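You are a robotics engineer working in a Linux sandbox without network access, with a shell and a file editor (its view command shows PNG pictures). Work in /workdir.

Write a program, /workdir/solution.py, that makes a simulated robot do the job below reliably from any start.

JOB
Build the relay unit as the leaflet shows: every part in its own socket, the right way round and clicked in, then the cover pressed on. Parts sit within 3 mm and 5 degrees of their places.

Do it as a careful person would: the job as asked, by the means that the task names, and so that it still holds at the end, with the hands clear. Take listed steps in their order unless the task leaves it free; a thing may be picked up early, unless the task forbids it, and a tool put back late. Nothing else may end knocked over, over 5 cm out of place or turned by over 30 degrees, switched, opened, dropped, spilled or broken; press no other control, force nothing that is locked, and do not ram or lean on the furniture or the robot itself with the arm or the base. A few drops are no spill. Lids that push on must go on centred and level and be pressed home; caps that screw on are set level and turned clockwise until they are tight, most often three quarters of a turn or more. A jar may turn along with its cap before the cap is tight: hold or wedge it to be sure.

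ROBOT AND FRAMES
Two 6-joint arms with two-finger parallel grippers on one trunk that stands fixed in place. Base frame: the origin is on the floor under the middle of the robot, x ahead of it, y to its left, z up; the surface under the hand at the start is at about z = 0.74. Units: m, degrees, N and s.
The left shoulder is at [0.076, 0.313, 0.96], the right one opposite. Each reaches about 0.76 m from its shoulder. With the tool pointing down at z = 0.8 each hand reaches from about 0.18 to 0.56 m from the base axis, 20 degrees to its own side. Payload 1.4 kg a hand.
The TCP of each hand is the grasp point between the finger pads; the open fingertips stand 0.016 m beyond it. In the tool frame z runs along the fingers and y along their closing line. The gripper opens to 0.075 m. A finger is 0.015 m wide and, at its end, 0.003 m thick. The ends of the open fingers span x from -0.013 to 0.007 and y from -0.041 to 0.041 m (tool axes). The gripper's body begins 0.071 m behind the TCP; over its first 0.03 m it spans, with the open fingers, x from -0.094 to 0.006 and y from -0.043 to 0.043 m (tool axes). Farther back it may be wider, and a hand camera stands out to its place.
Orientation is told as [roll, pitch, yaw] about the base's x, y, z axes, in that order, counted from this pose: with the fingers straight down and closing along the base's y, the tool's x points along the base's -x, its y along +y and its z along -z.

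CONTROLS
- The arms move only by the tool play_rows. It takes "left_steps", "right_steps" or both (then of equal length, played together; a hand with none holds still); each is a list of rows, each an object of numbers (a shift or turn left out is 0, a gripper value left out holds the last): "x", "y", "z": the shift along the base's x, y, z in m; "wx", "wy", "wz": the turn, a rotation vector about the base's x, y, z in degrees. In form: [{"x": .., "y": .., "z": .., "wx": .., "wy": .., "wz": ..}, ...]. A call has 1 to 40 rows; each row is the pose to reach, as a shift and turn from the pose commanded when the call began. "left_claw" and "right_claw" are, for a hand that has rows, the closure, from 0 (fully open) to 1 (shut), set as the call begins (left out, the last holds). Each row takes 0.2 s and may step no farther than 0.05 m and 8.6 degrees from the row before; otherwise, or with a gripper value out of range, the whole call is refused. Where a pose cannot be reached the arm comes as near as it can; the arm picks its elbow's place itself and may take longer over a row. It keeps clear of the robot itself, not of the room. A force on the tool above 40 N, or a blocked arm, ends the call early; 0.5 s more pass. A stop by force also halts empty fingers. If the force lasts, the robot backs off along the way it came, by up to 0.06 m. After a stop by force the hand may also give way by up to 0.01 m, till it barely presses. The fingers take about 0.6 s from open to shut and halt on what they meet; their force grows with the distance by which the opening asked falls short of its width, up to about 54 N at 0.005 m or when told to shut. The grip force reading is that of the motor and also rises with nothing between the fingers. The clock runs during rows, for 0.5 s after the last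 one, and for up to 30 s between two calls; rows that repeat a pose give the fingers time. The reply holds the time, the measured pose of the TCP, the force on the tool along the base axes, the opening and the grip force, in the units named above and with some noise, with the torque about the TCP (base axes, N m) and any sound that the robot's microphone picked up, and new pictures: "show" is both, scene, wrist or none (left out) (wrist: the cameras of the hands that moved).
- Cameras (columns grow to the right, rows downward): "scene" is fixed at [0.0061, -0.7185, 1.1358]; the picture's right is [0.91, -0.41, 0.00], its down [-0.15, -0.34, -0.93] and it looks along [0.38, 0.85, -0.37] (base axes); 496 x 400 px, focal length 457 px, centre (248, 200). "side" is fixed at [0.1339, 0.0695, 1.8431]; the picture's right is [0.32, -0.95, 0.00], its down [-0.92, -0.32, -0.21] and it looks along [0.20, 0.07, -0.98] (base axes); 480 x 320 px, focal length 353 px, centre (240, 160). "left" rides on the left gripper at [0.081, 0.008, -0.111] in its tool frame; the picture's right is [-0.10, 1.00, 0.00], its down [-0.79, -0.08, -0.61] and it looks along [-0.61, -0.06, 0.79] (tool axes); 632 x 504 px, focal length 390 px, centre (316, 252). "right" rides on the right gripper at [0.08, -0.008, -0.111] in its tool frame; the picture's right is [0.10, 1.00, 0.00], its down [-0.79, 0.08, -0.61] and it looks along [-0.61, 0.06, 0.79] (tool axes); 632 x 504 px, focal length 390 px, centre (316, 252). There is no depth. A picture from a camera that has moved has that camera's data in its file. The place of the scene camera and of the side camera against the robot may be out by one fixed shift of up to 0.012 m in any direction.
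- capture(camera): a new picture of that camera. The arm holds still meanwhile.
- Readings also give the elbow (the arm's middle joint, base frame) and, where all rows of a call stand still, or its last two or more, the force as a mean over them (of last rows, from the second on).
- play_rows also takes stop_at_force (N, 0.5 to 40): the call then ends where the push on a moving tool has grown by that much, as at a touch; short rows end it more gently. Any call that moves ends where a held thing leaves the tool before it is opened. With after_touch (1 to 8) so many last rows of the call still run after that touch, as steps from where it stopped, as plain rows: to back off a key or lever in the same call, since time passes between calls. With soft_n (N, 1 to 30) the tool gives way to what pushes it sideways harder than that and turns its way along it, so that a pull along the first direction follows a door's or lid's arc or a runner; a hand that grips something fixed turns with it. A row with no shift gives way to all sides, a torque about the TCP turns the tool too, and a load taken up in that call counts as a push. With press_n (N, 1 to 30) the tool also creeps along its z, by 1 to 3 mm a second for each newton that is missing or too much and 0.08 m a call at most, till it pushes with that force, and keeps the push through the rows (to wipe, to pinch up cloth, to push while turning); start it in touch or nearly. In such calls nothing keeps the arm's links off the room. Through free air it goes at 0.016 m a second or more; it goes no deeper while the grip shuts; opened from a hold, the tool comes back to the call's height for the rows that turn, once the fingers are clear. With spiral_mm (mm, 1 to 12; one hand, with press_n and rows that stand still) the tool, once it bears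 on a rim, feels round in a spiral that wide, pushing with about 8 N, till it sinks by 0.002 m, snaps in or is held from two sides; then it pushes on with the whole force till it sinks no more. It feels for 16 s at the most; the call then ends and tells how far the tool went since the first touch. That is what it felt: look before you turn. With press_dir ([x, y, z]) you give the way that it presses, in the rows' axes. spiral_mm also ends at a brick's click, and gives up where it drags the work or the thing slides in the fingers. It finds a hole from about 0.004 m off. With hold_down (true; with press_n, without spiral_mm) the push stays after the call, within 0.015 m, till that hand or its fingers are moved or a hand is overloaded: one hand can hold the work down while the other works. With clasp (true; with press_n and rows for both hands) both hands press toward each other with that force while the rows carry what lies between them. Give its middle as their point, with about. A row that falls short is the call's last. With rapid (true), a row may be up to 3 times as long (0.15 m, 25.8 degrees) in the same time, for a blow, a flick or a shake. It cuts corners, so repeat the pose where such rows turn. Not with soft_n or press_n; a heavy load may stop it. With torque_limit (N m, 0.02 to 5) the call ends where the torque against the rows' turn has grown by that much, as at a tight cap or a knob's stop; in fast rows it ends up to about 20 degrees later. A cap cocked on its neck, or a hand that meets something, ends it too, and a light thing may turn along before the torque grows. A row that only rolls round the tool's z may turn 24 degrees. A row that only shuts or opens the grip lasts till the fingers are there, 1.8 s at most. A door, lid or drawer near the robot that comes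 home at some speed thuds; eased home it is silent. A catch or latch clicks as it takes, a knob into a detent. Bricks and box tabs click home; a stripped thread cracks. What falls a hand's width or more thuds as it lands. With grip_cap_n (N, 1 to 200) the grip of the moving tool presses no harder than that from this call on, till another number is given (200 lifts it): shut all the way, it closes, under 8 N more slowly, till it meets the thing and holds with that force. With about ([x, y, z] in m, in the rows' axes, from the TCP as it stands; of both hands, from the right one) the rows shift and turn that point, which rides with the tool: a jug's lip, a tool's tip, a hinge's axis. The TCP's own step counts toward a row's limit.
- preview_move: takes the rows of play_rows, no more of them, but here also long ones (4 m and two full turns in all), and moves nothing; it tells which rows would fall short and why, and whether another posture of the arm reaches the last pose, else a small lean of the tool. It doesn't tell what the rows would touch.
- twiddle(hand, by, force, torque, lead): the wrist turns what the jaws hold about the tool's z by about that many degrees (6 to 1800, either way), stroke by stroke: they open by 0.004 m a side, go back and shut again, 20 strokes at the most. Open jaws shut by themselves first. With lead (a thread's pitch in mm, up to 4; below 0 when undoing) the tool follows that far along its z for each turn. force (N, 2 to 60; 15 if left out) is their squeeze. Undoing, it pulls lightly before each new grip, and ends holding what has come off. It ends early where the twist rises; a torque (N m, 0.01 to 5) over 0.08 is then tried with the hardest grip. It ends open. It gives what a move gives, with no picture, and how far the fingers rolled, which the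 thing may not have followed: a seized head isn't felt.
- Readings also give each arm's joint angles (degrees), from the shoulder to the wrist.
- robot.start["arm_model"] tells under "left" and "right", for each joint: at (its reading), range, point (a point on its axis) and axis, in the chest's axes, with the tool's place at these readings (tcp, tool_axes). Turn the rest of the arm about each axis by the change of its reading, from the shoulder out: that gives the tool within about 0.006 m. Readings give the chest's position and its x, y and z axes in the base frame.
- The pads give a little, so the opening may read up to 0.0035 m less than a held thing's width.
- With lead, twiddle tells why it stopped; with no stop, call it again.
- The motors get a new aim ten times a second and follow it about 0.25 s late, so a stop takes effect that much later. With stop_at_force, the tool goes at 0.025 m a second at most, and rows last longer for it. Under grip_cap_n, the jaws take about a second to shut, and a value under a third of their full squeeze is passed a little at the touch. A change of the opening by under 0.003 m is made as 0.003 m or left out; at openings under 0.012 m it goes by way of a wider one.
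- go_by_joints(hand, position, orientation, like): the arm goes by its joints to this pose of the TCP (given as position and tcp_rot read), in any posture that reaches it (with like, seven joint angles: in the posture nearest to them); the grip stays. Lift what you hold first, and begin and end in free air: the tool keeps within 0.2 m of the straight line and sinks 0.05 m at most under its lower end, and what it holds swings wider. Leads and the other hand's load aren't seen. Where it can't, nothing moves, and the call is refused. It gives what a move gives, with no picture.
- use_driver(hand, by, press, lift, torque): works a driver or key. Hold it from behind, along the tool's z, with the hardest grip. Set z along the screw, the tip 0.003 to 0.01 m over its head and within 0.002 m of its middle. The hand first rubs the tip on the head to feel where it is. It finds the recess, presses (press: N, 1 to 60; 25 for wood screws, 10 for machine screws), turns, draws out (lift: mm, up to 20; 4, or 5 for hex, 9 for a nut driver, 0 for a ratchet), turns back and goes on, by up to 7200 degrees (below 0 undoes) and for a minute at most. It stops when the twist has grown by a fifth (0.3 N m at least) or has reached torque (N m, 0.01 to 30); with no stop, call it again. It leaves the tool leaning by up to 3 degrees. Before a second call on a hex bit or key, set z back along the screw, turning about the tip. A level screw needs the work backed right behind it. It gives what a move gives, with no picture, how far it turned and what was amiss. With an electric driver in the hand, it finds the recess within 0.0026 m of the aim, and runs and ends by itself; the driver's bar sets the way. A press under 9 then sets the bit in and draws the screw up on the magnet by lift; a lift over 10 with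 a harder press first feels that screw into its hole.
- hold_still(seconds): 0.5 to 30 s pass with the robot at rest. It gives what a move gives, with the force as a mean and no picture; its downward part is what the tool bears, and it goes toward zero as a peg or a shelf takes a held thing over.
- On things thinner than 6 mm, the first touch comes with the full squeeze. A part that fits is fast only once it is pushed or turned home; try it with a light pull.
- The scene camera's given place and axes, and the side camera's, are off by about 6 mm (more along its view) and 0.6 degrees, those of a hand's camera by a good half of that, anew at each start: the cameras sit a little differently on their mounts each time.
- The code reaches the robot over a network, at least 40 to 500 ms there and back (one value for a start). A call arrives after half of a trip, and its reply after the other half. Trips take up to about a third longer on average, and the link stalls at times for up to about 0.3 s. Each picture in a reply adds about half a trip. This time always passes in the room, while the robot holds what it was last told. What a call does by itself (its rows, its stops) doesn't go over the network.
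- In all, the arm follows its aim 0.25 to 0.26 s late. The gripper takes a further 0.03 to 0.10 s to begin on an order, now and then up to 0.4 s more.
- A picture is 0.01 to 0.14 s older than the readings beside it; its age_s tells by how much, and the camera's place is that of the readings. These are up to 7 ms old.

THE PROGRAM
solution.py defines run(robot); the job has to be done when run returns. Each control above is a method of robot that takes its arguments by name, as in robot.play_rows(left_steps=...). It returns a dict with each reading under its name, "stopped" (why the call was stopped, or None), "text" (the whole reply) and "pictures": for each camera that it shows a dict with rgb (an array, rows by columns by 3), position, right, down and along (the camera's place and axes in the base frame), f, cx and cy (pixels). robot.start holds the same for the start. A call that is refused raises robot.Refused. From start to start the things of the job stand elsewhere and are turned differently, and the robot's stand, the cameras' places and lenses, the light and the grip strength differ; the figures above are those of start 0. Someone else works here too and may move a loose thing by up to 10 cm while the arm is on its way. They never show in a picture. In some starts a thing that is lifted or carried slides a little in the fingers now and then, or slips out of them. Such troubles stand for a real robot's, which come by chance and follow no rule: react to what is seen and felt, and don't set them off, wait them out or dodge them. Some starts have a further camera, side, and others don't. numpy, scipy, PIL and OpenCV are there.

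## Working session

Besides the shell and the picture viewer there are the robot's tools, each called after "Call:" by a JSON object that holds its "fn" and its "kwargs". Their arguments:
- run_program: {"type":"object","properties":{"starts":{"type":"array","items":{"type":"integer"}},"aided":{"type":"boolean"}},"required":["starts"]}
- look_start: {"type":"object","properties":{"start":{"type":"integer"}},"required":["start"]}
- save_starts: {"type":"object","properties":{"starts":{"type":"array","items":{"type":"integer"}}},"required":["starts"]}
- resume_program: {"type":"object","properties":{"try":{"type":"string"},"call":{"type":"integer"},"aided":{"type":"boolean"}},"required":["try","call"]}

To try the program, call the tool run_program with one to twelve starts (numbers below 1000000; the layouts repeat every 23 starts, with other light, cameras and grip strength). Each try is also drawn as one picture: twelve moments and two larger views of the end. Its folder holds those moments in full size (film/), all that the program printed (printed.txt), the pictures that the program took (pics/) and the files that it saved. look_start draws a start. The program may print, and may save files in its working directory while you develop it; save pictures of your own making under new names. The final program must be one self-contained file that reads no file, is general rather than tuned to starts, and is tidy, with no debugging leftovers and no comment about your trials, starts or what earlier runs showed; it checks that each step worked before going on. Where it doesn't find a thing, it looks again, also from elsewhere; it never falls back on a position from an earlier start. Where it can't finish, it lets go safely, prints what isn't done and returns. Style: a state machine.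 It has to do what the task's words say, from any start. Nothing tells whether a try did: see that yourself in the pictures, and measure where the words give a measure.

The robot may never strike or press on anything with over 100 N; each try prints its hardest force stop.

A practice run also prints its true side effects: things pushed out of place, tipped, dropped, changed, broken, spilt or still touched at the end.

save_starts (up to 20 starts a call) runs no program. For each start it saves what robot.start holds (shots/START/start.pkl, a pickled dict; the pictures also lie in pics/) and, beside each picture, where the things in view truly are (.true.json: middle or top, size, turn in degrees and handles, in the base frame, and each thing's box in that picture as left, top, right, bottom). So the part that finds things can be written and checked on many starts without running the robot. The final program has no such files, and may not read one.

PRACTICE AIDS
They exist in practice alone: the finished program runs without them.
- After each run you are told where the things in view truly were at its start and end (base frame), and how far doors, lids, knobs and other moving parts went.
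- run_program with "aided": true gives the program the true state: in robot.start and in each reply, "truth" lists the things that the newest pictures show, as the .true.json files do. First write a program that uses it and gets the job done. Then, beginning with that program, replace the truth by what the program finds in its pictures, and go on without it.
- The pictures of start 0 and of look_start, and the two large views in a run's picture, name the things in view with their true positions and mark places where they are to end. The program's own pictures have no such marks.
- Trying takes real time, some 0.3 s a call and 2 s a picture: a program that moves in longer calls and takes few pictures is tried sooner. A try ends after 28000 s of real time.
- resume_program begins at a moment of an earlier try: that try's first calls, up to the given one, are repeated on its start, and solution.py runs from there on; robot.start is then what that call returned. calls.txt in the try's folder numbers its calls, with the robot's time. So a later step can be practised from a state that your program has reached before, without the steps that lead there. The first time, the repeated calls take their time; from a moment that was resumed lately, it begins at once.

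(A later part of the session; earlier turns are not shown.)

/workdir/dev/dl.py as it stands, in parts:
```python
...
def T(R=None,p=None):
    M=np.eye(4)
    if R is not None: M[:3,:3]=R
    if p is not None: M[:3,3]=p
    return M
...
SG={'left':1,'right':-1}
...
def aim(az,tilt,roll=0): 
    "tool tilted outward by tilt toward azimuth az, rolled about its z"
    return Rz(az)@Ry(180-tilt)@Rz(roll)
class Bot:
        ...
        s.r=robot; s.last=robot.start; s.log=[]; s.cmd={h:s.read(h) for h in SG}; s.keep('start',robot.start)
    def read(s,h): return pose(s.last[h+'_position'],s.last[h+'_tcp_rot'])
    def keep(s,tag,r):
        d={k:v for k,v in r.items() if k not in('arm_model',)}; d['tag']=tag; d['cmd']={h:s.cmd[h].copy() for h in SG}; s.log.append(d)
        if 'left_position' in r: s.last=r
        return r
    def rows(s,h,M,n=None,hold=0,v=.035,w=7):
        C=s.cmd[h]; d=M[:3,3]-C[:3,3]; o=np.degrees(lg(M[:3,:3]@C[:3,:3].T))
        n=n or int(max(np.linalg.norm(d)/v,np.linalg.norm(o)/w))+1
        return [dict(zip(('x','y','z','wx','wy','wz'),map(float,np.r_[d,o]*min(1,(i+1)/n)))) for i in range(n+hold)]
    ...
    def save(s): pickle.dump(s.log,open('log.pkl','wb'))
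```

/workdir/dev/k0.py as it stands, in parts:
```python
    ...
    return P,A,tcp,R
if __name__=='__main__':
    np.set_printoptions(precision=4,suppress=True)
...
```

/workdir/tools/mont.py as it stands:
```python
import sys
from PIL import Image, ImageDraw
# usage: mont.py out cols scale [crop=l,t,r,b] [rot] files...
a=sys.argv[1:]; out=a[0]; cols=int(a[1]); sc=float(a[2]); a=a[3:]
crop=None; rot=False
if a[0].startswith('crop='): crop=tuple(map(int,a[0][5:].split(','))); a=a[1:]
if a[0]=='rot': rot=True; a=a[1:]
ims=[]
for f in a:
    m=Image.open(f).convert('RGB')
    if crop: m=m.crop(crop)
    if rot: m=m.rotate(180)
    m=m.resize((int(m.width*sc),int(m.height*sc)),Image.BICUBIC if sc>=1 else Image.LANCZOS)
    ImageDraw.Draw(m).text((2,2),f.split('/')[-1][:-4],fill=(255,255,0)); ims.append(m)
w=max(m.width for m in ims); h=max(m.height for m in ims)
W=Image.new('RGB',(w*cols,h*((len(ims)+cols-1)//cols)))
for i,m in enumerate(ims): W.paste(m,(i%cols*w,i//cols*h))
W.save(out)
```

View /workdir/view/a.png

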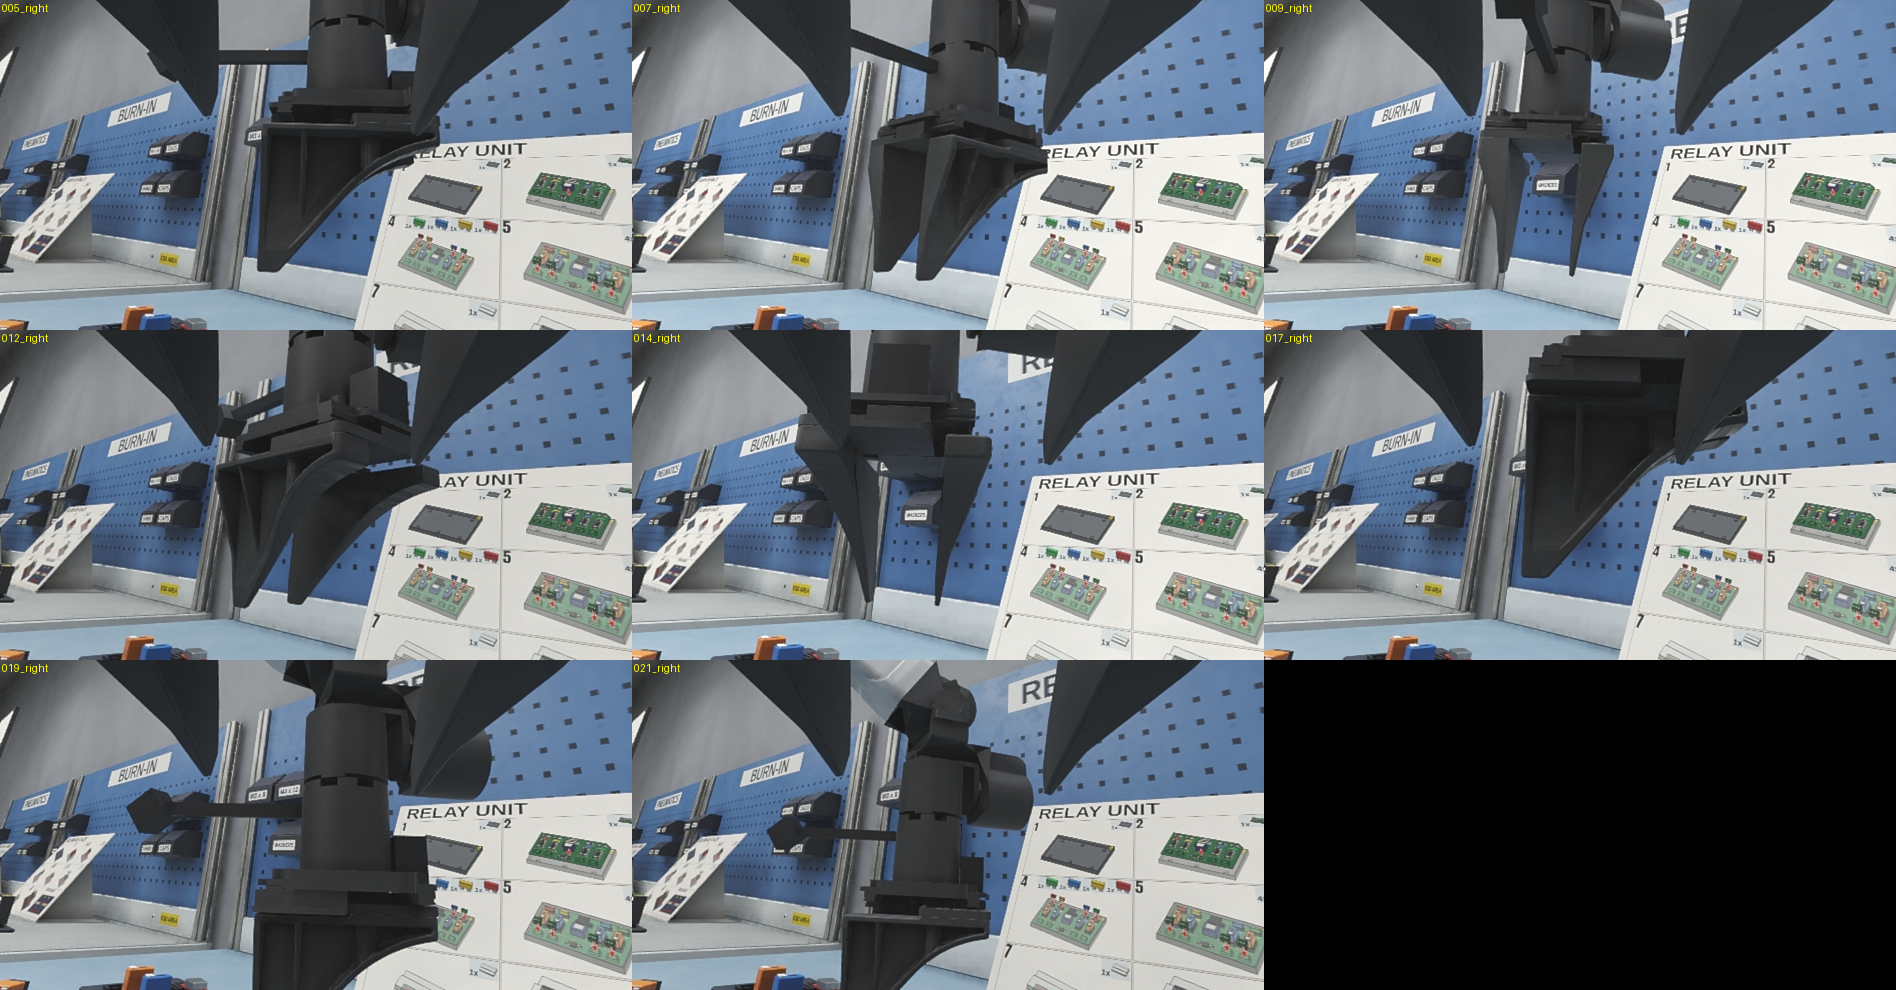

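```bash
cd /workdir
cat > solution.py <<'E'
import sys; sys.path.insert(0,'/workdir/dev')
from dl import *
def both(b,ML,MR,tag,claw=None):
    n=max(len(b.rows('left',ML)),len(b.rows('right',MR)))
    kw={} if claw is None else dict(left_claw=claw,right_claw=claw)
    r=b.r.play_rows(left_steps=b.rows('left',ML,n,1),right_steps=b.rows('right',MR,n,1),show='wrist',**kw)
    b.cmd={'left':ML,'right':MR}; b.keep(tag,r)
    if r['stopped']: print(r['stopped'])
def run(robot):
    b=Bot(robot); t=time.time()
    def P(h,az,r,z,tilt):
        a=np.radians(az); return T(aim(az,tilt),[.06+r*np.cos(a),.3*SG[h]+r*np.sin(a),z])
    try:
        for (al,ar,r,z,tilt) in [(25,-25,.26,.96,0),(-5,5,.26,.96,0),(-45,-10,.26,.96,0),(10,45,.26,.96,0),(15,30,.42,.93,8),(-5,0,.42,.93,8),(-30,-20,.42,.93,8),(0,0,.26,.96,0)]:
            both(b,P('left',al,r,z,tilt),P('right',ar,r,z,tilt),'scan',1)
    finally: b.save(); print('real',time.time()-t,time.time()%10000)
E
```

```text
(no output)
```

Call:
{"fn": "run_program", "kwargs": {"starts": [0,1,2,3,4,5,6,7,8,9,10,11]}}

```text
start 0: the program ran to its end; ended at 18 s after 8 calls; force stops 0; side effects: none; picture: runs/006_start0/film.png
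truly, at the start (base frame, m): relay board middle [0.284, 0.487, 0.769], turned -57.0 degrees; orange relay middle [0.719, 0.421, 0.746], turned 136.0 degrees; red fuse middle [0.258, -0.068, 0.742], turned -7.0 degrees; terminal block middle [0.257, 0.076, 0.747], turned 67.0 degrees; blue relay middle [0.503, 0.389, 0.754], turned -98.0 degrees; yellow fuse middle [0.579, 0.057, 0.742], turned -33.0 degrees; terminal block middle [0.313, 0.081, 0.747], turned -20.0 degrees; blue relay middle [0.485, 0.277, 0.754], turned 90.0 degrees; blue fuse middle [0.499, -0.274, 0.742], turned 88.0 degrees; terminal block middle [0.649, -0.132, 0.747], turned -105.0 degrees; orange relay middle [0.578, 0.421, 0.751], turned -9.0 degrees; green fuse middle [0.598, -0.219, 0.742], turned -145.0 degrees; terminal block middle [0.445, -0.116, 0.755], turned -105.0 degrees; radio module middle [0.581, 0.207, 0.748], turned 94.0 degrees; heat sink middle [0.566, 0.563, 0.75], turned 51.0 degrees; clear cover middle [0.326, -0.225, 0.763], turned 92.0 degrees
truly, at the end (base frame, m): relay board middle [0.284, 0.487, 0.769], turned -57.0 degrees; orange relay middle [0.719, 0.421, 0.746], turned 136.0 degrees; red fuse middle [0.258, -0.068, 0.742], turned -7.0 degrees; terminal block middle [0.257, 0.076, 0.747], turned 67.0 degrees; blue relay middle [0.503, 0.389, 0.754], turned -98.0 degrees; yellow fuse middle [0.579, 0.057, 0.742], turned -33.0 degrees; terminal block middle [0.313, 0.081, 0.747], turned -20.0 degrees; blue relay middle [0.485, 0.277, 0.754], turned 90.0 degrees; blue fuse middle [0.499, -0.274, 0.742], turned 88.0 degrees; terminal block middle [0.649, -0.132, 0.747], turned -105.0 degrees; orange relay middle [0.578, 0.421, 0.751], turned -9.0 degrees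; green fuse middle [0.598, -0.219, 0.742], turned -145.0 degrees; terminal block middle [0.445, -0.116, 0.755], turned -105.0 degrees; radio module middle [0.581, 0.207, 0.748], turned 94.0 degrees; heat sink middle [0.566, 0.563, 0.75], turned 51.0 degrees; clear cover middle [0.326, -0.225, 0.763], turned 92.0 degrees
real 8.525209188461304 4927.560912370682

start 1: the program ran to its end; ended at 17 s after 8 calls; force stops 0; side effects: none; picture: runs/006_start1/film.png
truly, at the start (base frame, m): relay board middle [0.343, 0.224, 0.769], turned -97.0 degrees; orange relay middle [0.404, 0.448, 0.746], turned 36.0 degrees; red fuse middle [0.582, -0.049, 0.742], turned -61.0 degrees; terminal block middle [0.577, -0.273, 0.748], turned -138.0 degrees; blue relay middle [0.498, 0.286, 0.763], turned -94.0 degrees; yellow fuse middle [0.489, -0.355, 0.75], turned -113.0 degrees; terminal block middle [0.433, -0.249, 0.755], turned -74.0 degrees; blue relay middle [0.536, 0.236, 0.754], turned 93.0 degrees; blue fuse middle [0.476, -0.154, 0.747], turned 52.0 degrees; terminal block middle [0.329, -0.071, 0.748], turned 83.0 degrees; orange relay middle [0.501, 0.334, 0.763], turned -94.0 degrees; green fuse middle [0.572, 0.055, 0.742], turned -80.0 degrees; terminal block middle [0.573, -0.317, 0.747], turned -44.0 degrees; radio module middle [0.57, 0.32, 0.756], turned 79.0 degrees; heat sink middle [0.57, 0.156, 0.75], turned 109.0 degrees; clear cover middle [0.304, -0.269, 0.763], turned -115.0 degrees
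truly, at the end (base frame, m): relay board middle [0.343, 0.224, 0.769], turned -97.0 degrees; orange relay middle [0.404, 0.448, 0.746], turned 36.0 degrees; red fuse middle [0.582, -0.049, 0.742], turned -61.0 degrees; terminal block middle [0.577, -0.273, 0.748], turned -138.0 degrees; blue relay middle [0.498, 0.286, 0.763], turned -94.0 degrees; yellow fuse middle [0.489, -0.355, 0.75], turned -113.0 degrees; terminal block middle [0.433, -0.249, 0.755], turned -74.0 degrees; blue relay middle [0.536, 0.236, 0.754], turned 93.0 degrees; blue fuse middle [0.476, -0.154, 0.747], turned 52.0 degrees; terminal block middle [0.329, -0.071, 0.748], turned 83.0 degrees; orange relay middle [0.501, 0.334, 0.763], turned -94.0 degrees; green fuse middle [0.572, 0.055, 0.742], turned -80.0 degrees; terminal block middle [0.573, -0.317, 0.747], turned -44.0 degrees; radio module middle [0.57, 0.32, 0.756], turned 79.0 degrees; heat sink middle [0.57, 0.156, 0.75], turned 109.0 degrees; clear cover middle [0.304, -0.269, 0.763], turned -115.0 degrees
real 9.059025764465332 4914.9272038936615

start 2: the program ran to its end; ended at 22 s after 8 calls; force stops 0; side effects: none; picture: runs/006_start2/film.png
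truly, at the start (base frame, m): relay board middle [0.333, 0.42, 0.769], turned -90.0 degrees; orange relay middle [0.518, 0.523, 0.751], turned 92.0 degrees; red fuse middle [0.567, 0.082, 0.742], turned 32.0 degrees; terminal block middle [0.652, -0.08, 0.747], turned 103.0 degrees; blue relay middle [0.651, 0.423, 0.746], turned 74.0 degrees; yellow fuse middle [0.366, -0.273, 0.742], turned 170.0 degrees; terminal block middle [0.5, -0.023, 0.755], turned -83.0 degrees; blue relay middle [0.524, 0.305, 0.754], turned -138.0 degrees; blue fuse middle [0.687, -0.121, 0.742], turned 172.0 degrees; terminal block middle [0.541, -0.211, 0.755], turned -113.0 degrees; orange relay middle [0.437, 0.457, 0.754], turned 169.0 degrees; green fuse middle [0.329, 0.166, 0.742], turned 46.0 degrees; terminal block middle [0.6, 0.009, 0.747], turned -125.0 degrees; radio module middle [0.534, 0.425, 0.756], turned 0.0 degrees; heat sink middle [0.233, 0.288, 0.75], turned 165.0 degrees; clear cover middle [0.304, -0.095, 0.763], turned -67.0 degrees
truly, at the end (base frame, m): relay board middle [0.333, 0.42, 0.769], turned -90.0 degrees; orange relay middle [0.518, 0.523, 0.751], turned 92.0 degrees; red fuse middle [0.567, 0.082, 0.742], turned 32.0 degrees; terminal block middle [0.652, -0.08, 0.747], turned 103.0 degrees; blue relay middle [0.651, 0.423, 0.746], turned 74.0 degrees; yellow fuse middle [0.366, -0.273, 0.742], turned 170.0 degrees; terminal block middle [0.5, -0.023, 0.755], turned -83.0 degrees; blue relay middle [0.524, 0.305, 0.754], turned -138.0 degrees; blue fuse middle [0.687, -0.121, 0.742], turned 172.0 degrees; terminal block middle [0.541, -0.211, 0.755], turned -113.0 degrees; orange relay middle [0.437, 0.457, 0.754], turned 169.0 degrees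; green fuse middle [0.329, 0.166, 0.742], turned 46.0 degrees; terminal block middle [0.6, 0.009, 0.747], turned -125.0 degrees; radio module middle [0.534, 0.425, 0.756], turned 0.0 degrees; heat sink middle [0.233, 0.288, 0.75], turned 165.0 degrees; clear cover middle [0.304, -0.095, 0.763], turned -67.0 degrees
real 9.702219724655151 4925.6481239795685

start 3: the program ran to its end; ended at 18 s after 8 calls; force stops 0; side effects: none; picture: runs/006_start3/film.png
truly, at the start (base frame, m): relay board middle [0.265, 0.336, 0.769], turned 94.0 degrees; orange relay middle [0.416, 0.473, 0.753], turned -173.0 degrees; red fuse middle [0.349, -0.029, 0.747], turned 48.0 degrees; terminal block middle [0.313, 0.174, 0.747], turned -17.0 degrees; blue relay middle [0.514, 0.346, 0.754], turned -177.0 degrees; yellow fuse middle [0.553, -0.3, 0.75], turned 126.0 degrees; terminal block middle [0.463, -0.058, 0.747], turned -170.0 degrees; blue relay middle [0.493, 0.288, 0.754], turned -35.0 degrees; blue fuse middle [0.511, -0.243, 0.75], turned -66.0 degrees; terminal block middle [0.627, -0.233, 0.747], turned -22.0 degrees; orange relay middle [0.428, 0.419, 0.754], turned 174.0 degrees; green fuse middle [0.654, -0.181, 0.742], turned -144.0 degrees; terminal block middle [0.576, 0.062, 0.747], turned 124.0 degrees; radio module middle [0.555, 0.433, 0.756], turned -11.0 degrees; heat sink middle [0.483, 0.496, 0.754], turned 107.0 degrees; clear cover middle [0.327, -0.183, 0.763], turned 114.0 degrees
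truly, at the end (base frame, m): relay board middle [0.265, 0.336, 0.769], turned 94.0 degrees; orange relay middle [0.416, 0.473, 0.753], turned -173.0 degrees; red fuse middle [0.349, -0.029, 0.747], turned 48.0 degrees; terminal block middle [0.313, 0.174, 0.747], turned -17.0 degrees; blue relay middle [0.514, 0.346, 0.754], turned -177.0 degrees; yellow fuse middle [0.553, -0.3, 0.75], turned 126.0 degrees; terminal block middle [0.463, -0.058, 0.747], turned -170.0 degrees; blue relay middle [0.493, 0.288, 0.754], turned -35.0 degrees; blue fuse middle [0.511, -0.243, 0.75], turned -66.0 degrees; terminal block middle [0.627, -0.233, 0.747], turned -22.0 degrees; orange relay middle [0.428, 0.419, 0.754], turned 174.0 degrees; green fuse middle [0.654, -0.181, 0.742], turned -144.0 degrees; terminal block middle [0.576, 0.062, 0.747], turned 124.0 degrees; radio module middle [0.555, 0.433, 0.756], turned -11.0 degrees; heat sink middle [0.483, 0.496, 0.754], turned 107.0 degrees; clear cover middle [0.327, -0.183, 0.763], turned 114.0 degrees
real 8.536381006240845 4927.758637428284

start 4: the program ran to its end; ended at 23 s after 8 calls; force stops 0; side effects: none; picture: runs/006_start4/film.png
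truly, at the start (base frame, m): relay board middle [0.362, 0.248, 0.767], turned 170.0 degrees; orange relay middle [0.541, 0.41, 0.746], turned 64.0 degrees; red fuse middle [0.529, -0.237, 0.75], turned 171.0 degrees; terminal block middle [0.605, 0.134, 0.747], turned 2.0 degrees; blue relay middle [0.53, 0.217, 0.754], turned -45.0 degrees; yellow fuse middle [0.385, -0.126, 0.742], turned 104.0 degrees; terminal block middle [0.545, -0.307, 0.755], turned -78.0 degrees; blue relay middle [0.49, 0.2, 0.763], turned -92.0 degrees; blue fuse middle [0.597, -0.165, 0.75], turned -116.0 degrees; terminal block middle [0.721, -0.311, 0.747], turned -144.0 degrees; orange relay middle [0.661, 0.353, 0.746], turned -144.0 degrees; green fuse middle [0.766, -0.232, 0.742], turned -88.0 degrees; terminal block middle [0.446, -0.27, 0.747], turned -106.0 degrees; radio module middle [0.602, 0.216, 0.751], turned -69.0 degrees; heat sink middle [0.451, 0.139, 0.75], turned 175.0 degrees; clear cover middle [0.339, -0.297, 0.763], turned -86.0 degrees
truly, at the end (base frame, m): relay board middle [0.362, 0.248, 0.767], turned 170.0 degrees; orange relay middle [0.541, 0.41, 0.746], turned 64.0 degrees; red fuse middle [0.529, -0.237, 0.75], turned 171.0 degrees; terminal block middle [0.605, 0.134, 0.747], turned 2.0 degrees; blue relay middle [0.53, 0.217, 0.754], turned -45.0 degrees; yellow fuse middle [0.385, -0.126, 0.742], turned 104.0 degrees; terminal block middle [0.545, -0.307, 0.755], turned -78.0 degrees; blue relay middle [0.49, 0.2, 0.763], turned -92.0 degrees; blue fuse middle [0.597, -0.165, 0.75], turned -116.0 degrees; terminal block middle [0.721, -0.311, 0.747], turned -144.0 degrees; orange relay middle [0.661, 0.353, 0.746], turned -144.0 degrees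; green fuse middle [0.766, -0.232, 0.742], turned -88.0 degrees; terminal block middle [0.446, -0.27, 0.747], turned -106.0 degrees; radio module middle [0.602, 0.216, 0.751], turned -69.0 degrees; heat sink middle [0.451, 0.139, 0.75], turned 175.0 degrees; clear cover middle [0.339, -0.297, 0.763], turned -86.0 degrees
real 10.451992988586426 4917.31877040863

start 5: the program ran to its end; ended at 24 s after 8 calls; force stops 0; side effects: none; picture: runs/006_start5/film.png
truly, at the start (base frame, m): relay board middle [0.335, 0.208, 0.769], turned -74.0 degrees; orange relay middle [0.484, 0.343, 0.752], turned 85.0 degrees; red fuse middle [0.351, -0.159, 0.742], turned 127.0 degrees; terminal block middle [0.601, -0.092, 0.747], turned -107.0 degrees; blue relay middle [0.461, 0.207, 0.752], turned 175.0 degrees; yellow fuse middle [0.306, -0.144, 0.742], turned -47.0 degrees; terminal block middle [0.638, -0.063, 0.747], turned -30.0 degrees; blue relay middle [0.538, 0.109, 0.751], turned -88.0 degrees; blue fuse middle [0.538, -0.348, 0.75], turned 85.0 degrees; terminal block middle [0.713, -0.294, 0.747], turned 102.0 degrees; orange relay middle [0.51, 0.252, 0.763], turned -94.0 degrees; green fuse middle [0.611, -0.488, 0.742], turned -154.0 degrees; terminal block middle [0.426, -0.194, 0.747], turned -21.0 degrees; radio module middle [0.581, 0.135, 0.756], turned -100.0 degrees; heat sink middle [0.664, 0.252, 0.75], turned -99.0 degrees; clear cover middle [0.359, -0.432, 0.763], turned 0.0 degrees
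truly, at the end (base frame, m): relay board middle [0.335, 0.208, 0.769], turned -74.0 degrees; orange relay middle [0.484, 0.343, 0.752], turned 85.0 degrees; red fuse middle [0.351, -0.159, 0.742], turned 127.0 degrees; terminal block middle [0.601, -0.092, 0.747], turned -107.0 degrees; blue relay middle [0.461, 0.207, 0.752], turned 175.0 degrees; yellow fuse middle [0.306, -0.144, 0.742], turned -47.0 degrees; terminal block middle [0.638, -0.063, 0.747], turned -30.0 degrees; blue relay middle [0.538, 0.109, 0.751], turned -88.0 degrees; blue fuse middle [0.538, -0.348, 0.75], turned 85.0 degrees; terminal block middle [0.713, -0.294, 0.747], turned 102.0 degrees; orange relay middle [0.51, 0.252, 0.763], turned -94.0 degrees; green fuse middle [0.611, -0.488, 0.742], turned -154.0 degrees; terminal block middle [0.426, -0.194, 0.747], turned -21.0 degrees; radio module middle [0.581, 0.135, 0.756], turned -100.0 degrees; heat sink middle [0.664, 0.252, 0.75], turned -99.0 degrees; clear cover middle [0.359, -0.432, 0.763], turned 0.0 degrees
real 9.19782280921936 4927.40794968605

start 6: the program ran to its end; ended at 18 s after 8 calls; force stops 0; side effects: none; picture: runs/006_start6/film.png
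truly, at the start (base frame, m): relay board middle [0.333, 0.174, 0.769], turned 113.0 degrees; orange relay middle [0.478, 0.283, 0.753], turned -180.0 degrees; red fuse middle [0.561, -0.26, 0.75], turned -166.0 degrees; terminal block middle [0.422, -0.229, 0.747], turned -91.0 degrees; blue relay middle [0.479, 0.187, 0.753], turned -180.0 degrees; yellow fuse middle [0.464, -0.408, 0.742], turned -122.0 degrees; terminal block middle [0.565, -0.483, 0.747], turned 79.0 degrees; blue relay middle [0.563, 0.146, 0.754], turned -93.0 degrees; blue fuse middle [0.572, -0.363, 0.75], turned 77.0 degrees; terminal block middle [0.33, -0.181, 0.747], turned 64.0 degrees; orange relay middle [0.64, 0.223, 0.746], turned 65.0 degrees; green fuse middle [0.623, -0.433, 0.742], turned 159.0 degrees; terminal block middle [0.545, -0.409, 0.755], turned -134.0 degrees; radio module middle [0.628, 0.261, 0.749], turned -180.0 degrees; heat sink middle [0.588, 0.082, 0.75], turned -48.0 degrees; clear cover middle [0.363, -0.363, 0.763], turned -94.0 degrees
truly, at the end (base frame, m): relay board middle [0.333, 0.174, 0.769], turned 113.0 degrees; orange relay middle [0.478, 0.283, 0.753], turned -180.0 degrees; red fuse middle [0.561, -0.26, 0.75], turned -166.0 degrees; terminal block middle [0.422, -0.229, 0.747], turned -91.0 degrees; blue relay middle [0.479, 0.187, 0.753], turned -180.0 degrees; yellow fuse middle [0.464, -0.408, 0.742], turned -122.0 degrees; terminal block middle [0.565, -0.483, 0.747], turned 79.0 degrees; blue relay middle [0.563, 0.146, 0.754], turned -93.0 degrees; blue fuse middle [0.572, -0.363, 0.75], turned 77.0 degrees; terminal block middle [0.33, -0.181, 0.747], turned 64.0 degrees; orange relay middle [0.64, 0.223, 0.746], turned 65.0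 degrees; green fuse middle [0.623, -0.433, 0.742], turned 159.0 degrees; terminal block middle [0.545, -0.409, 0.755], turned -134.0 degrees; radio module middle [0.628, 0.261, 0.749], turned -180.0 degrees; heat sink middle [0.588, 0.082, 0.75], turned -48.0 degrees; clear cover middle [0.363, -0.363, 0.763], turned -94.0 degrees
real 9.229899883270264 4903.753798723221

start 7: the program ran to its end; ended at 20 s after 8 calls; force stops 0; side effects: none; picture: runs/006_start7/film.png
truly, at the start (base frame, m): relay board middle [0.418, 0.469, 0.766], turned -81.0 degrees; orange relay middle [0.637, 0.463, 0.754], turned 126.0 degrees; red fuse middle [0.429, 0.104, 0.742], turned -70.0 degrees; terminal block middle [0.394, -0.061, 0.747], turned -88.0 degrees; blue relay middle [0.57, 0.341, 0.763], turned -90.0 degrees; yellow fuse middle [0.632, 0.041, 0.742], turned 111.0 degrees; terminal block middle [0.342, -0.081, 0.747], turned 46.0 degrees; blue relay middle [0.559, 0.256, 0.754], turned -90.0 degrees; blue fuse middle [0.795, -0.233, 0.742], turned -108.0 degrees; terminal block middle [0.408, -0.008, 0.747], turned 115.0 degrees; orange relay middle [0.753, 0.395, 0.746], turned 65.0 degrees; green fuse middle [0.704, -0.09, 0.742], turned -140.0 degrees; terminal block middle [0.701, 0.083, 0.747], turned 60.0 degrees; radio module middle [0.662, 0.527, 0.748], turned 53.0 degrees; heat sink middle [0.347, 0.139, 0.75], turned -84.0 degrees; clear cover middle [0.414, -0.262, 0.763], turned 81.0 degrees
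truly, at the end (base frame, m): relay board middle [0.418, 0.469, 0.766], turned -81.0 degrees; orange relay middle [0.637, 0.463, 0.754], turned 126.0 degrees; red fuse middle [0.429, 0.104, 0.742], turned -70.0 degrees; terminal block middle [0.394, -0.061, 0.747], turned -88.0 degrees; blue relay middle [0.57, 0.341, 0.763], turned -90.0 degrees; yellow fuse middle [0.632, 0.041, 0.742], turned 111.0 degrees; terminal block middle [0.342, -0.081, 0.747], turned 46.0 degrees; blue relay middle [0.559, 0.256, 0.754], turned -90.0 degrees; blue fuse middle [0.795, -0.233, 0.742], turned -108.0 degrees; terminal block middle [0.408, -0.008, 0.747], turned 115.0 degrees; orange relay middle [0.753, 0.395, 0.746], turned 65.0 degrees; green fuse middle [0.704, -0.09, 0.742], turned -140.0 degrees; terminal block middle [0.701, 0.083, 0.747], turned 60.0 degrees; radio module middle [0.662, 0.527, 0.748], turned 53.0 degrees; heat sink middle [0.347, 0.139, 0.75], turned -84.0 degrees; clear cover middle [0.414, -0.262, 0.763], turned 81.0 degrees
real 9.94638204574585 4904.714722394943

start 8: the program ran to its end; ended at 23 s after 8 calls; force stops 0; side effects: none; picture: runs/006_start8/film.png
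truly, at the start (base frame, m): relay board middle [0.313, 0.434, 0.768], turned 101.0 degrees; orange relay middle [0.439, 0.442, 0.746], turned -68.0 degrees; red fuse middle [0.304, 0.107, 0.742], turned 26.0 degrees; terminal block middle [0.44, -0.188, 0.755], turned -16.0 degrees; blue relay middle [0.497, 0.321, 0.754], turned 149.0 degrees; yellow fuse middle [0.583, -0.016, 0.742], turned -148.0 degrees; terminal block middle [0.307, -0.07, 0.747], turned 139.0 degrees; blue relay middle [0.587, 0.116, 0.746], turned -113.0 degrees; blue fuse middle [0.349, -0.078, 0.749], turned 142.0 degrees; terminal block middle [0.333, 0.013, 0.747], turned -147.0 degrees; orange relay middle [0.714, 0.319, 0.746], turned -8.0 degrees; green fuse middle [0.519, -0.371, 0.742], turned 85.0 degrees; terminal block middle [0.617, -0.261, 0.747], turned 44.0 degrees; radio module middle [0.598, 0.312, 0.748], turned 117.0 degrees; heat sink middle [0.472, 0.179, 0.755], turned 81.0 degrees; clear cover middle [0.311, -0.272, 0.763], turned -112.0 degrees
truly, at the end (base frame, m): relay board middle [0.313, 0.434, 0.768], turned 101.0 degrees; orange relay middle [0.439, 0.442, 0.746], turned -68.0 degrees; red fuse middle [0.304, 0.107, 0.742], turned 26.0 degrees; terminal block middle [0.44, -0.188, 0.755], turned -16.0 degrees; blue relay middle [0.497, 0.321, 0.754], turned 149.0 degrees; yellow fuse middle [0.583, -0.016, 0.742], turned -148.0 degrees; terminal block middle [0.307, -0.07, 0.747], turned 139.0 degrees; blue relay middle [0.587, 0.116, 0.746], turned -113.0 degrees; blue fuse middle [0.349, -0.078, 0.749], turned 142.0 degrees; terminal block middle [0.333, 0.013, 0.747], turned -147.0 degrees; orange relay middle [0.714, 0.319, 0.746], turned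 -8.0 degrees; green fuse middle [0.519, -0.371, 0.742], turned 85.0 degrees; terminal block middle [0.617, -0.261, 0.747], turned 44.0 degrees; radio module middle [0.598, 0.312, 0.748], turned 117.0 degrees; heat sink middle [0.472, 0.179, 0.755], turned 81.0 degrees; clear cover middle [0.311, -0.272, 0.763], turned -112.0 degrees
real 10.599984645843506 4905.086243152618

start 9: the program ran to its end; ended at 18 s after 8 calls; force stops 0; side effects: none; picture: runs/006_start9/film.png
truly, at the start (base frame, m): relay board middle [0.36, 0.32, 0.766], turned 175.0 degrees; orange relay middle [0.756, 0.422, 0.746], turned 103.0 degrees; red fuse middle [0.747, -0.31, 0.742], turned 60.0 degrees; terminal block middle [0.357, -0.067, 0.747], turned 33.0 degrees; blue relay middle [0.612, 0.296, 0.754], turned 166.0 degrees; yellow fuse middle [0.396, -0.13, 0.742], turned 127.0 degrees; terminal block middle [0.545, -0.253, 0.755], turned 90.0 degrees; blue relay middle [0.639, 0.219, 0.754], turned -158.0 degrees; blue fuse middle [0.702, -0.244, 0.742], turned 72.0 degrees; terminal block middle [0.673, -0.348, 0.747], turned 169.0 degrees; orange relay middle [0.516, 0.323, 0.751], turned 161.0 degrees; green fuse middle [0.534, -0.173, 0.75], turned -134.0 degrees; terminal block middle [0.521, -0.095, 0.748], turned 170.0 degrees; radio module middle [0.687, 0.337, 0.748], turned -170.0 degrees; heat sink middle [0.362, 0.15, 0.75], turned 163.0 degrees; clear cover middle [0.383, -0.301, 0.763], turned -79.0 degrees
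truly, at the end (base frame, m): relay board middle [0.36, 0.32, 0.766], turned 175.0 degrees; orange relay middle [0.756, 0.422, 0.746], turned 103.0 degrees; red fuse middle [0.747, -0.31, 0.742], turned 60.0 degrees; terminal block middle [0.357, -0.067, 0.747], turned 33.0 degrees; blue relay middle [0.612, 0.296, 0.754], turned 166.0 degrees; yellow fuse middle [0.396, -0.13, 0.742], turned 127.0 degrees; terminal block middle [0.545, -0.253, 0.755], turned 90.0 degrees; blue relay middle [0.639, 0.219, 0.754], turned -158.0 degrees; blue fuse middle [0.702, -0.244, 0.742], turned 72.0 degrees; terminal block middle [0.673, -0.348, 0.747], turned 169.0 degrees; orange relay middle [0.516, 0.323, 0.751], turned 161.0 degrees; green fuse middle [0.534, -0.173, 0.75], turned -134.0 degrees; terminal block middle [0.521, -0.095, 0.748], turned 170.0 degrees; radio module middle [0.687, 0.337, 0.748], turned -170.0 degrees; heat sink middle [0.362, 0.15, 0.75], turned 163.0 degrees; clear cover middle [0.383, -0.301, 0.763], turned -79.0 degrees
real 9.068695783615112 4915.689558267593

start 10: the program ran to its end; ended at 17 s after 8 calls; force stops 0; side effects: none; picture: runs/006_start10/film.png
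truly, at the start (base frame, m): relay board middle [0.401, 0.278, 0.766], turned -13.0 degrees; orange relay middle [0.64, 0.474, 0.746], turned 176.0 degrees; red fuse middle [0.399, 0.026, 0.742], turned -114.0 degrees; terminal block middle [0.335, 0.094, 0.747], turned 11.0 degrees; blue relay middle [0.57, 0.291, 0.763], turned -90.0 degrees; yellow fuse middle [0.357, -0.014, 0.742], turned -83.0 degrees; terminal block middle [0.624, -0.104, 0.755], turned 61.0 degrees; blue relay middle [0.671, 0.165, 0.746], turned -28.0 degrees; blue fuse middle [0.516, -0.214, 0.742], turned 168.0 degrees; terminal block middle [0.438, -0.002, 0.748], turned 104.0 degrees; orange relay middle [0.623, 0.326, 0.754], turned -89.0 degrees; green fuse middle [0.563, -0.218, 0.746], turned -122.0 degrees; terminal block middle [0.772, -0.342, 0.747], turned -22.0 degrees; radio module middle [0.669, 0.059, 0.748], turned 172.0 degrees; heat sink middle [0.761, 0.358, 0.75], turned 145.0 degrees; clear cover middle [0.429, -0.345, 0.763], turned -91.0 degrees
truly, at the end (base frame, m): relay board middle [0.401, 0.278, 0.766], turned -13.0 degrees; orange relay middle [0.64, 0.474, 0.746], turned 176.0 degrees; red fuse middle [0.399, 0.026, 0.742], turned -114.0 degrees; terminal block middle [0.335, 0.094, 0.747], turned 11.0 degrees; blue relay middle [0.57, 0.291, 0.763], turned -90.0 degrees; yellow fuse middle [0.357, -0.014, 0.742], turned -83.0 degrees; terminal block middle [0.624, -0.104, 0.755], turned 61.0 degrees; blue relay middle [0.671, 0.165, 0.746], turned -28.0 degrees; blue fuse middle [0.516, -0.214, 0.742], turned 168.0 degrees; terminal block middle [0.438, -0.002, 0.748], turned 104.0 degrees; orange relay middle [0.623, 0.326, 0.754], turned -89.0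 degrees; green fuse middle [0.563, -0.218, 0.746], turned -122.0 degrees; terminal block middle [0.772, -0.342, 0.747], turned -22.0 degrees; radio module middle [0.669, 0.059, 0.748], turned 172.0 degrees; heat sink middle [0.761, 0.358, 0.75], turned 145.0 degrees; clear cover middle [0.429, -0.345, 0.763], turned -91.0 degrees
real 8.649789333343506 4902.941671848297

start 11: the program ran to its end; ended at 22 s after 8 calls; force stops 0; side effects: none; picture: runs/006_start11/film.png
truly, at the start (base frame, m): relay board middle [0.326, 0.154, 0.765], turned 91.0 degrees; orange relay middle [0.742, 0.327, 0.746], turned -168.0 degrees; red fuse middle [0.59, -0.182, 0.742], turned -21.0 degrees; terminal block middle [0.361, -0.083, 0.747], turned 61.0 degrees; blue relay middle [0.645, 0.139, 0.746], turned -169.0 degrees; yellow fuse middle [0.619, -0.259, 0.75], turned 59.0 degrees; terminal block middle [0.714, -0.292, 0.747], turned 28.0 degrees; blue relay middle [0.588, 0.098, 0.751], turned -90.0 degrees; blue fuse middle [0.478, -0.361, 0.742], turned -149.0 degrees; terminal block middle [0.557, -0.276, 0.755], turned 33.0 degrees; orange relay middle [0.688, 0.235, 0.746], turned 133.0 degrees; green fuse middle [0.586, -0.126, 0.742], turned -61.0 degrees; terminal block middle [0.394, -0.434, 0.747], turned 159.0 degrees; radio module middle [0.506, 0.332, 0.751], turned 48.0 degrees; heat sink middle [0.298, -0.068, 0.75], turned 30.0 degrees; clear cover middle [0.36, -0.288, 0.763], turned 82.0 degrees
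truly, at the end (base frame, m): relay board middle [0.326, 0.154, 0.765], turned 91.0 degrees; orange relay middle [0.742, 0.327, 0.746], turned -168.0 degrees; red fuse middle [0.59, -0.182, 0.742], turned -21.0 degrees; terminal block middle [0.361, -0.083, 0.747], turned 61.0 degrees; blue relay middle [0.645, 0.139, 0.746], turned -169.0 degrees; yellow fuse middle [0.619, -0.259, 0.75], turned 59.0 degrees; terminal block middle [0.714, -0.292, 0.747], turned 28.0 degrees; blue relay middle [0.588, 0.098, 0.751], turned -90.0 degrees; blue fuse middle [0.478, -0.361, 0.742], turned -149.0 degrees; terminal block middle [0.557, -0.276, 0.755], turned 33.0 degrees; orange relay middle [0.688, 0.235, 0.746], turned 133.0 degrees; green fuse middle [0.586, -0.126, 0.742], turned -61.0 degrees; terminal block middle [0.394, -0.434, 0.747], turned 159.0 degrees; radio module middle [0.506, 0.332, 0.751], turned 48.0 degrees; heat sink middle [0.298, -0.068, 0.75], turned 30.0 degrees; clear cover middle [0.36, -0.288, 0.763], turned 82.0 degrees
real 10.834325313568115 4917.8487248420715
```

```bash
cd /workdir; ls runs; cat runs/*/printed.txt | grep "^real"
```

```text
003_start1
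004_start1
005_start1
006_start0
006_start1
006_start10
006_start11
006_start2
006_start3
006_start4
006_start5
006_start6
006_start7
006_start8
006_start9
real 8.525209188461304 4927.560912370682
real 9.059025764465332 4914.9272038936615
real 8.649789333343506 4902.941671848297
real 10.834325313568115 4917.8487248420715
real 9.702219724655151 4925.6481239795685
real 8.536381006240845 4927.758637428284
real 10.451992988586426 4917.31877040863
real 9.19782280921936 4927.40794968605
real 9.229899883270264 4903.753798723221
real 9.94638204574585 4904.714722394943
real 10.599984645843506 4905.086243152618
real 9.068695783615112 4915.689558267593
```

```bash
cd /workdir; P=runs/006_start4/pics; python3 tools/mont.py view/a.png 4 0.7 crop=0,0,632,420 $(ls $P/*left.png | sed -n 2,8p) $P/000_scene.png $(ls $P/*right.png | sed -n 2,9p)
```

```text
(no output)
```

View /workdir/view/a.png

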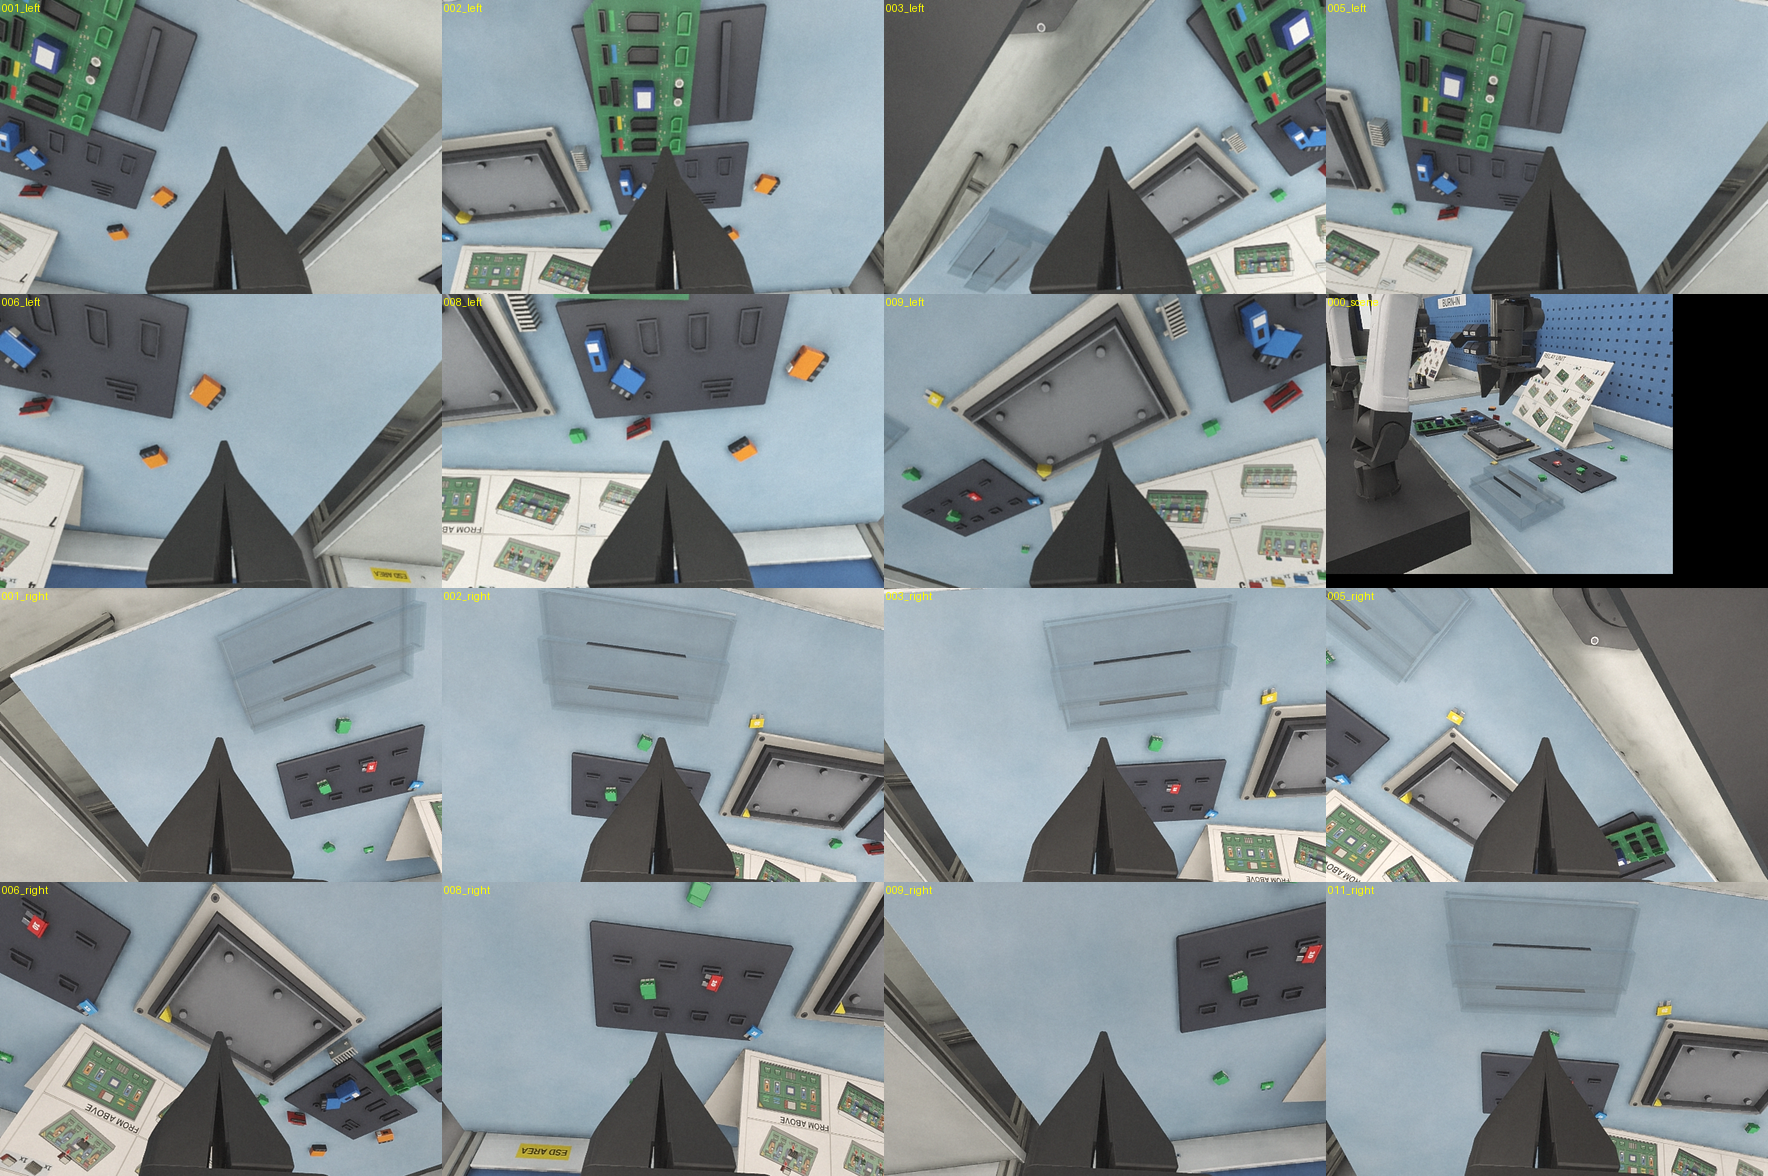

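```bash
cd /workdir; cat > dev/ortho.py <<'E'
import sys,pickle,numpy as np,cv2
def ortho(pics,z=.745,res=.002,box=(.15,.9,-.6,.7),mask=True):
    xs=np.arange(box[1],box[0],-res); ys=np.arange(box[3],box[2],-res)
    X,Y=np.meshgrid(xs,ys,indexing='ij'); P=np.stack([X,Y,np.full_like(X,z)],-1)
    best=np.zeros(X.shape); out=np.zeros(X.shape+(3,),np.uint8)
    for p in pics:
        d=P-p['position']; w=d@p['along']; u=d@p['right']/w*p['f']+p['cx']; v=d@p['down']/w*p['f']+p['cy']
        H,W=p['rgb'].shape[:2]
        ok=(w>0)&(u>0)&(u<W-1)&(v>0)&(v<H-1)
        if mask: ok&=(v<400)&(np.abs(u-316)>(v-190)*.75)
        q=ok*(-d[...,2])/np.linalg.norm(d,axis=-1)**2.0
        im=cv2.remap(p['rgb'],u.astype('f4'),v.astype('f4'),cv2.INTER_LINEAR)
        m=q>best; out[m]=im[m]; best[m]=q[m]
    return out
if __name__=='__main__':
    ims=[]
    for s in range(12):
        L=pickle.load(open(f'runs/006_start{s}/log.pkl','rb'))
        o=ortho([p for r in L[1:] for p in r['pictures'].values()],res=.002)
        for y in(.3,-.3):
            for r in(.5,.56,.68): cv2.circle(o,(int((.7-y)/.002),int((.9-.06)/.002)),int(r/.002),(255,255,0),1)
        cv2.putText(o,str(s),(5,25),0,.8,(255,0,0),2); ims.append(o)
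    cv2.imwrite('view/a.png',np.vstack([np.hstack(ims[i:i+3]) for i in range(0,12,3)])[...,::-1])
E
python3 dev/ortho.py
```

```text
(no output)
```

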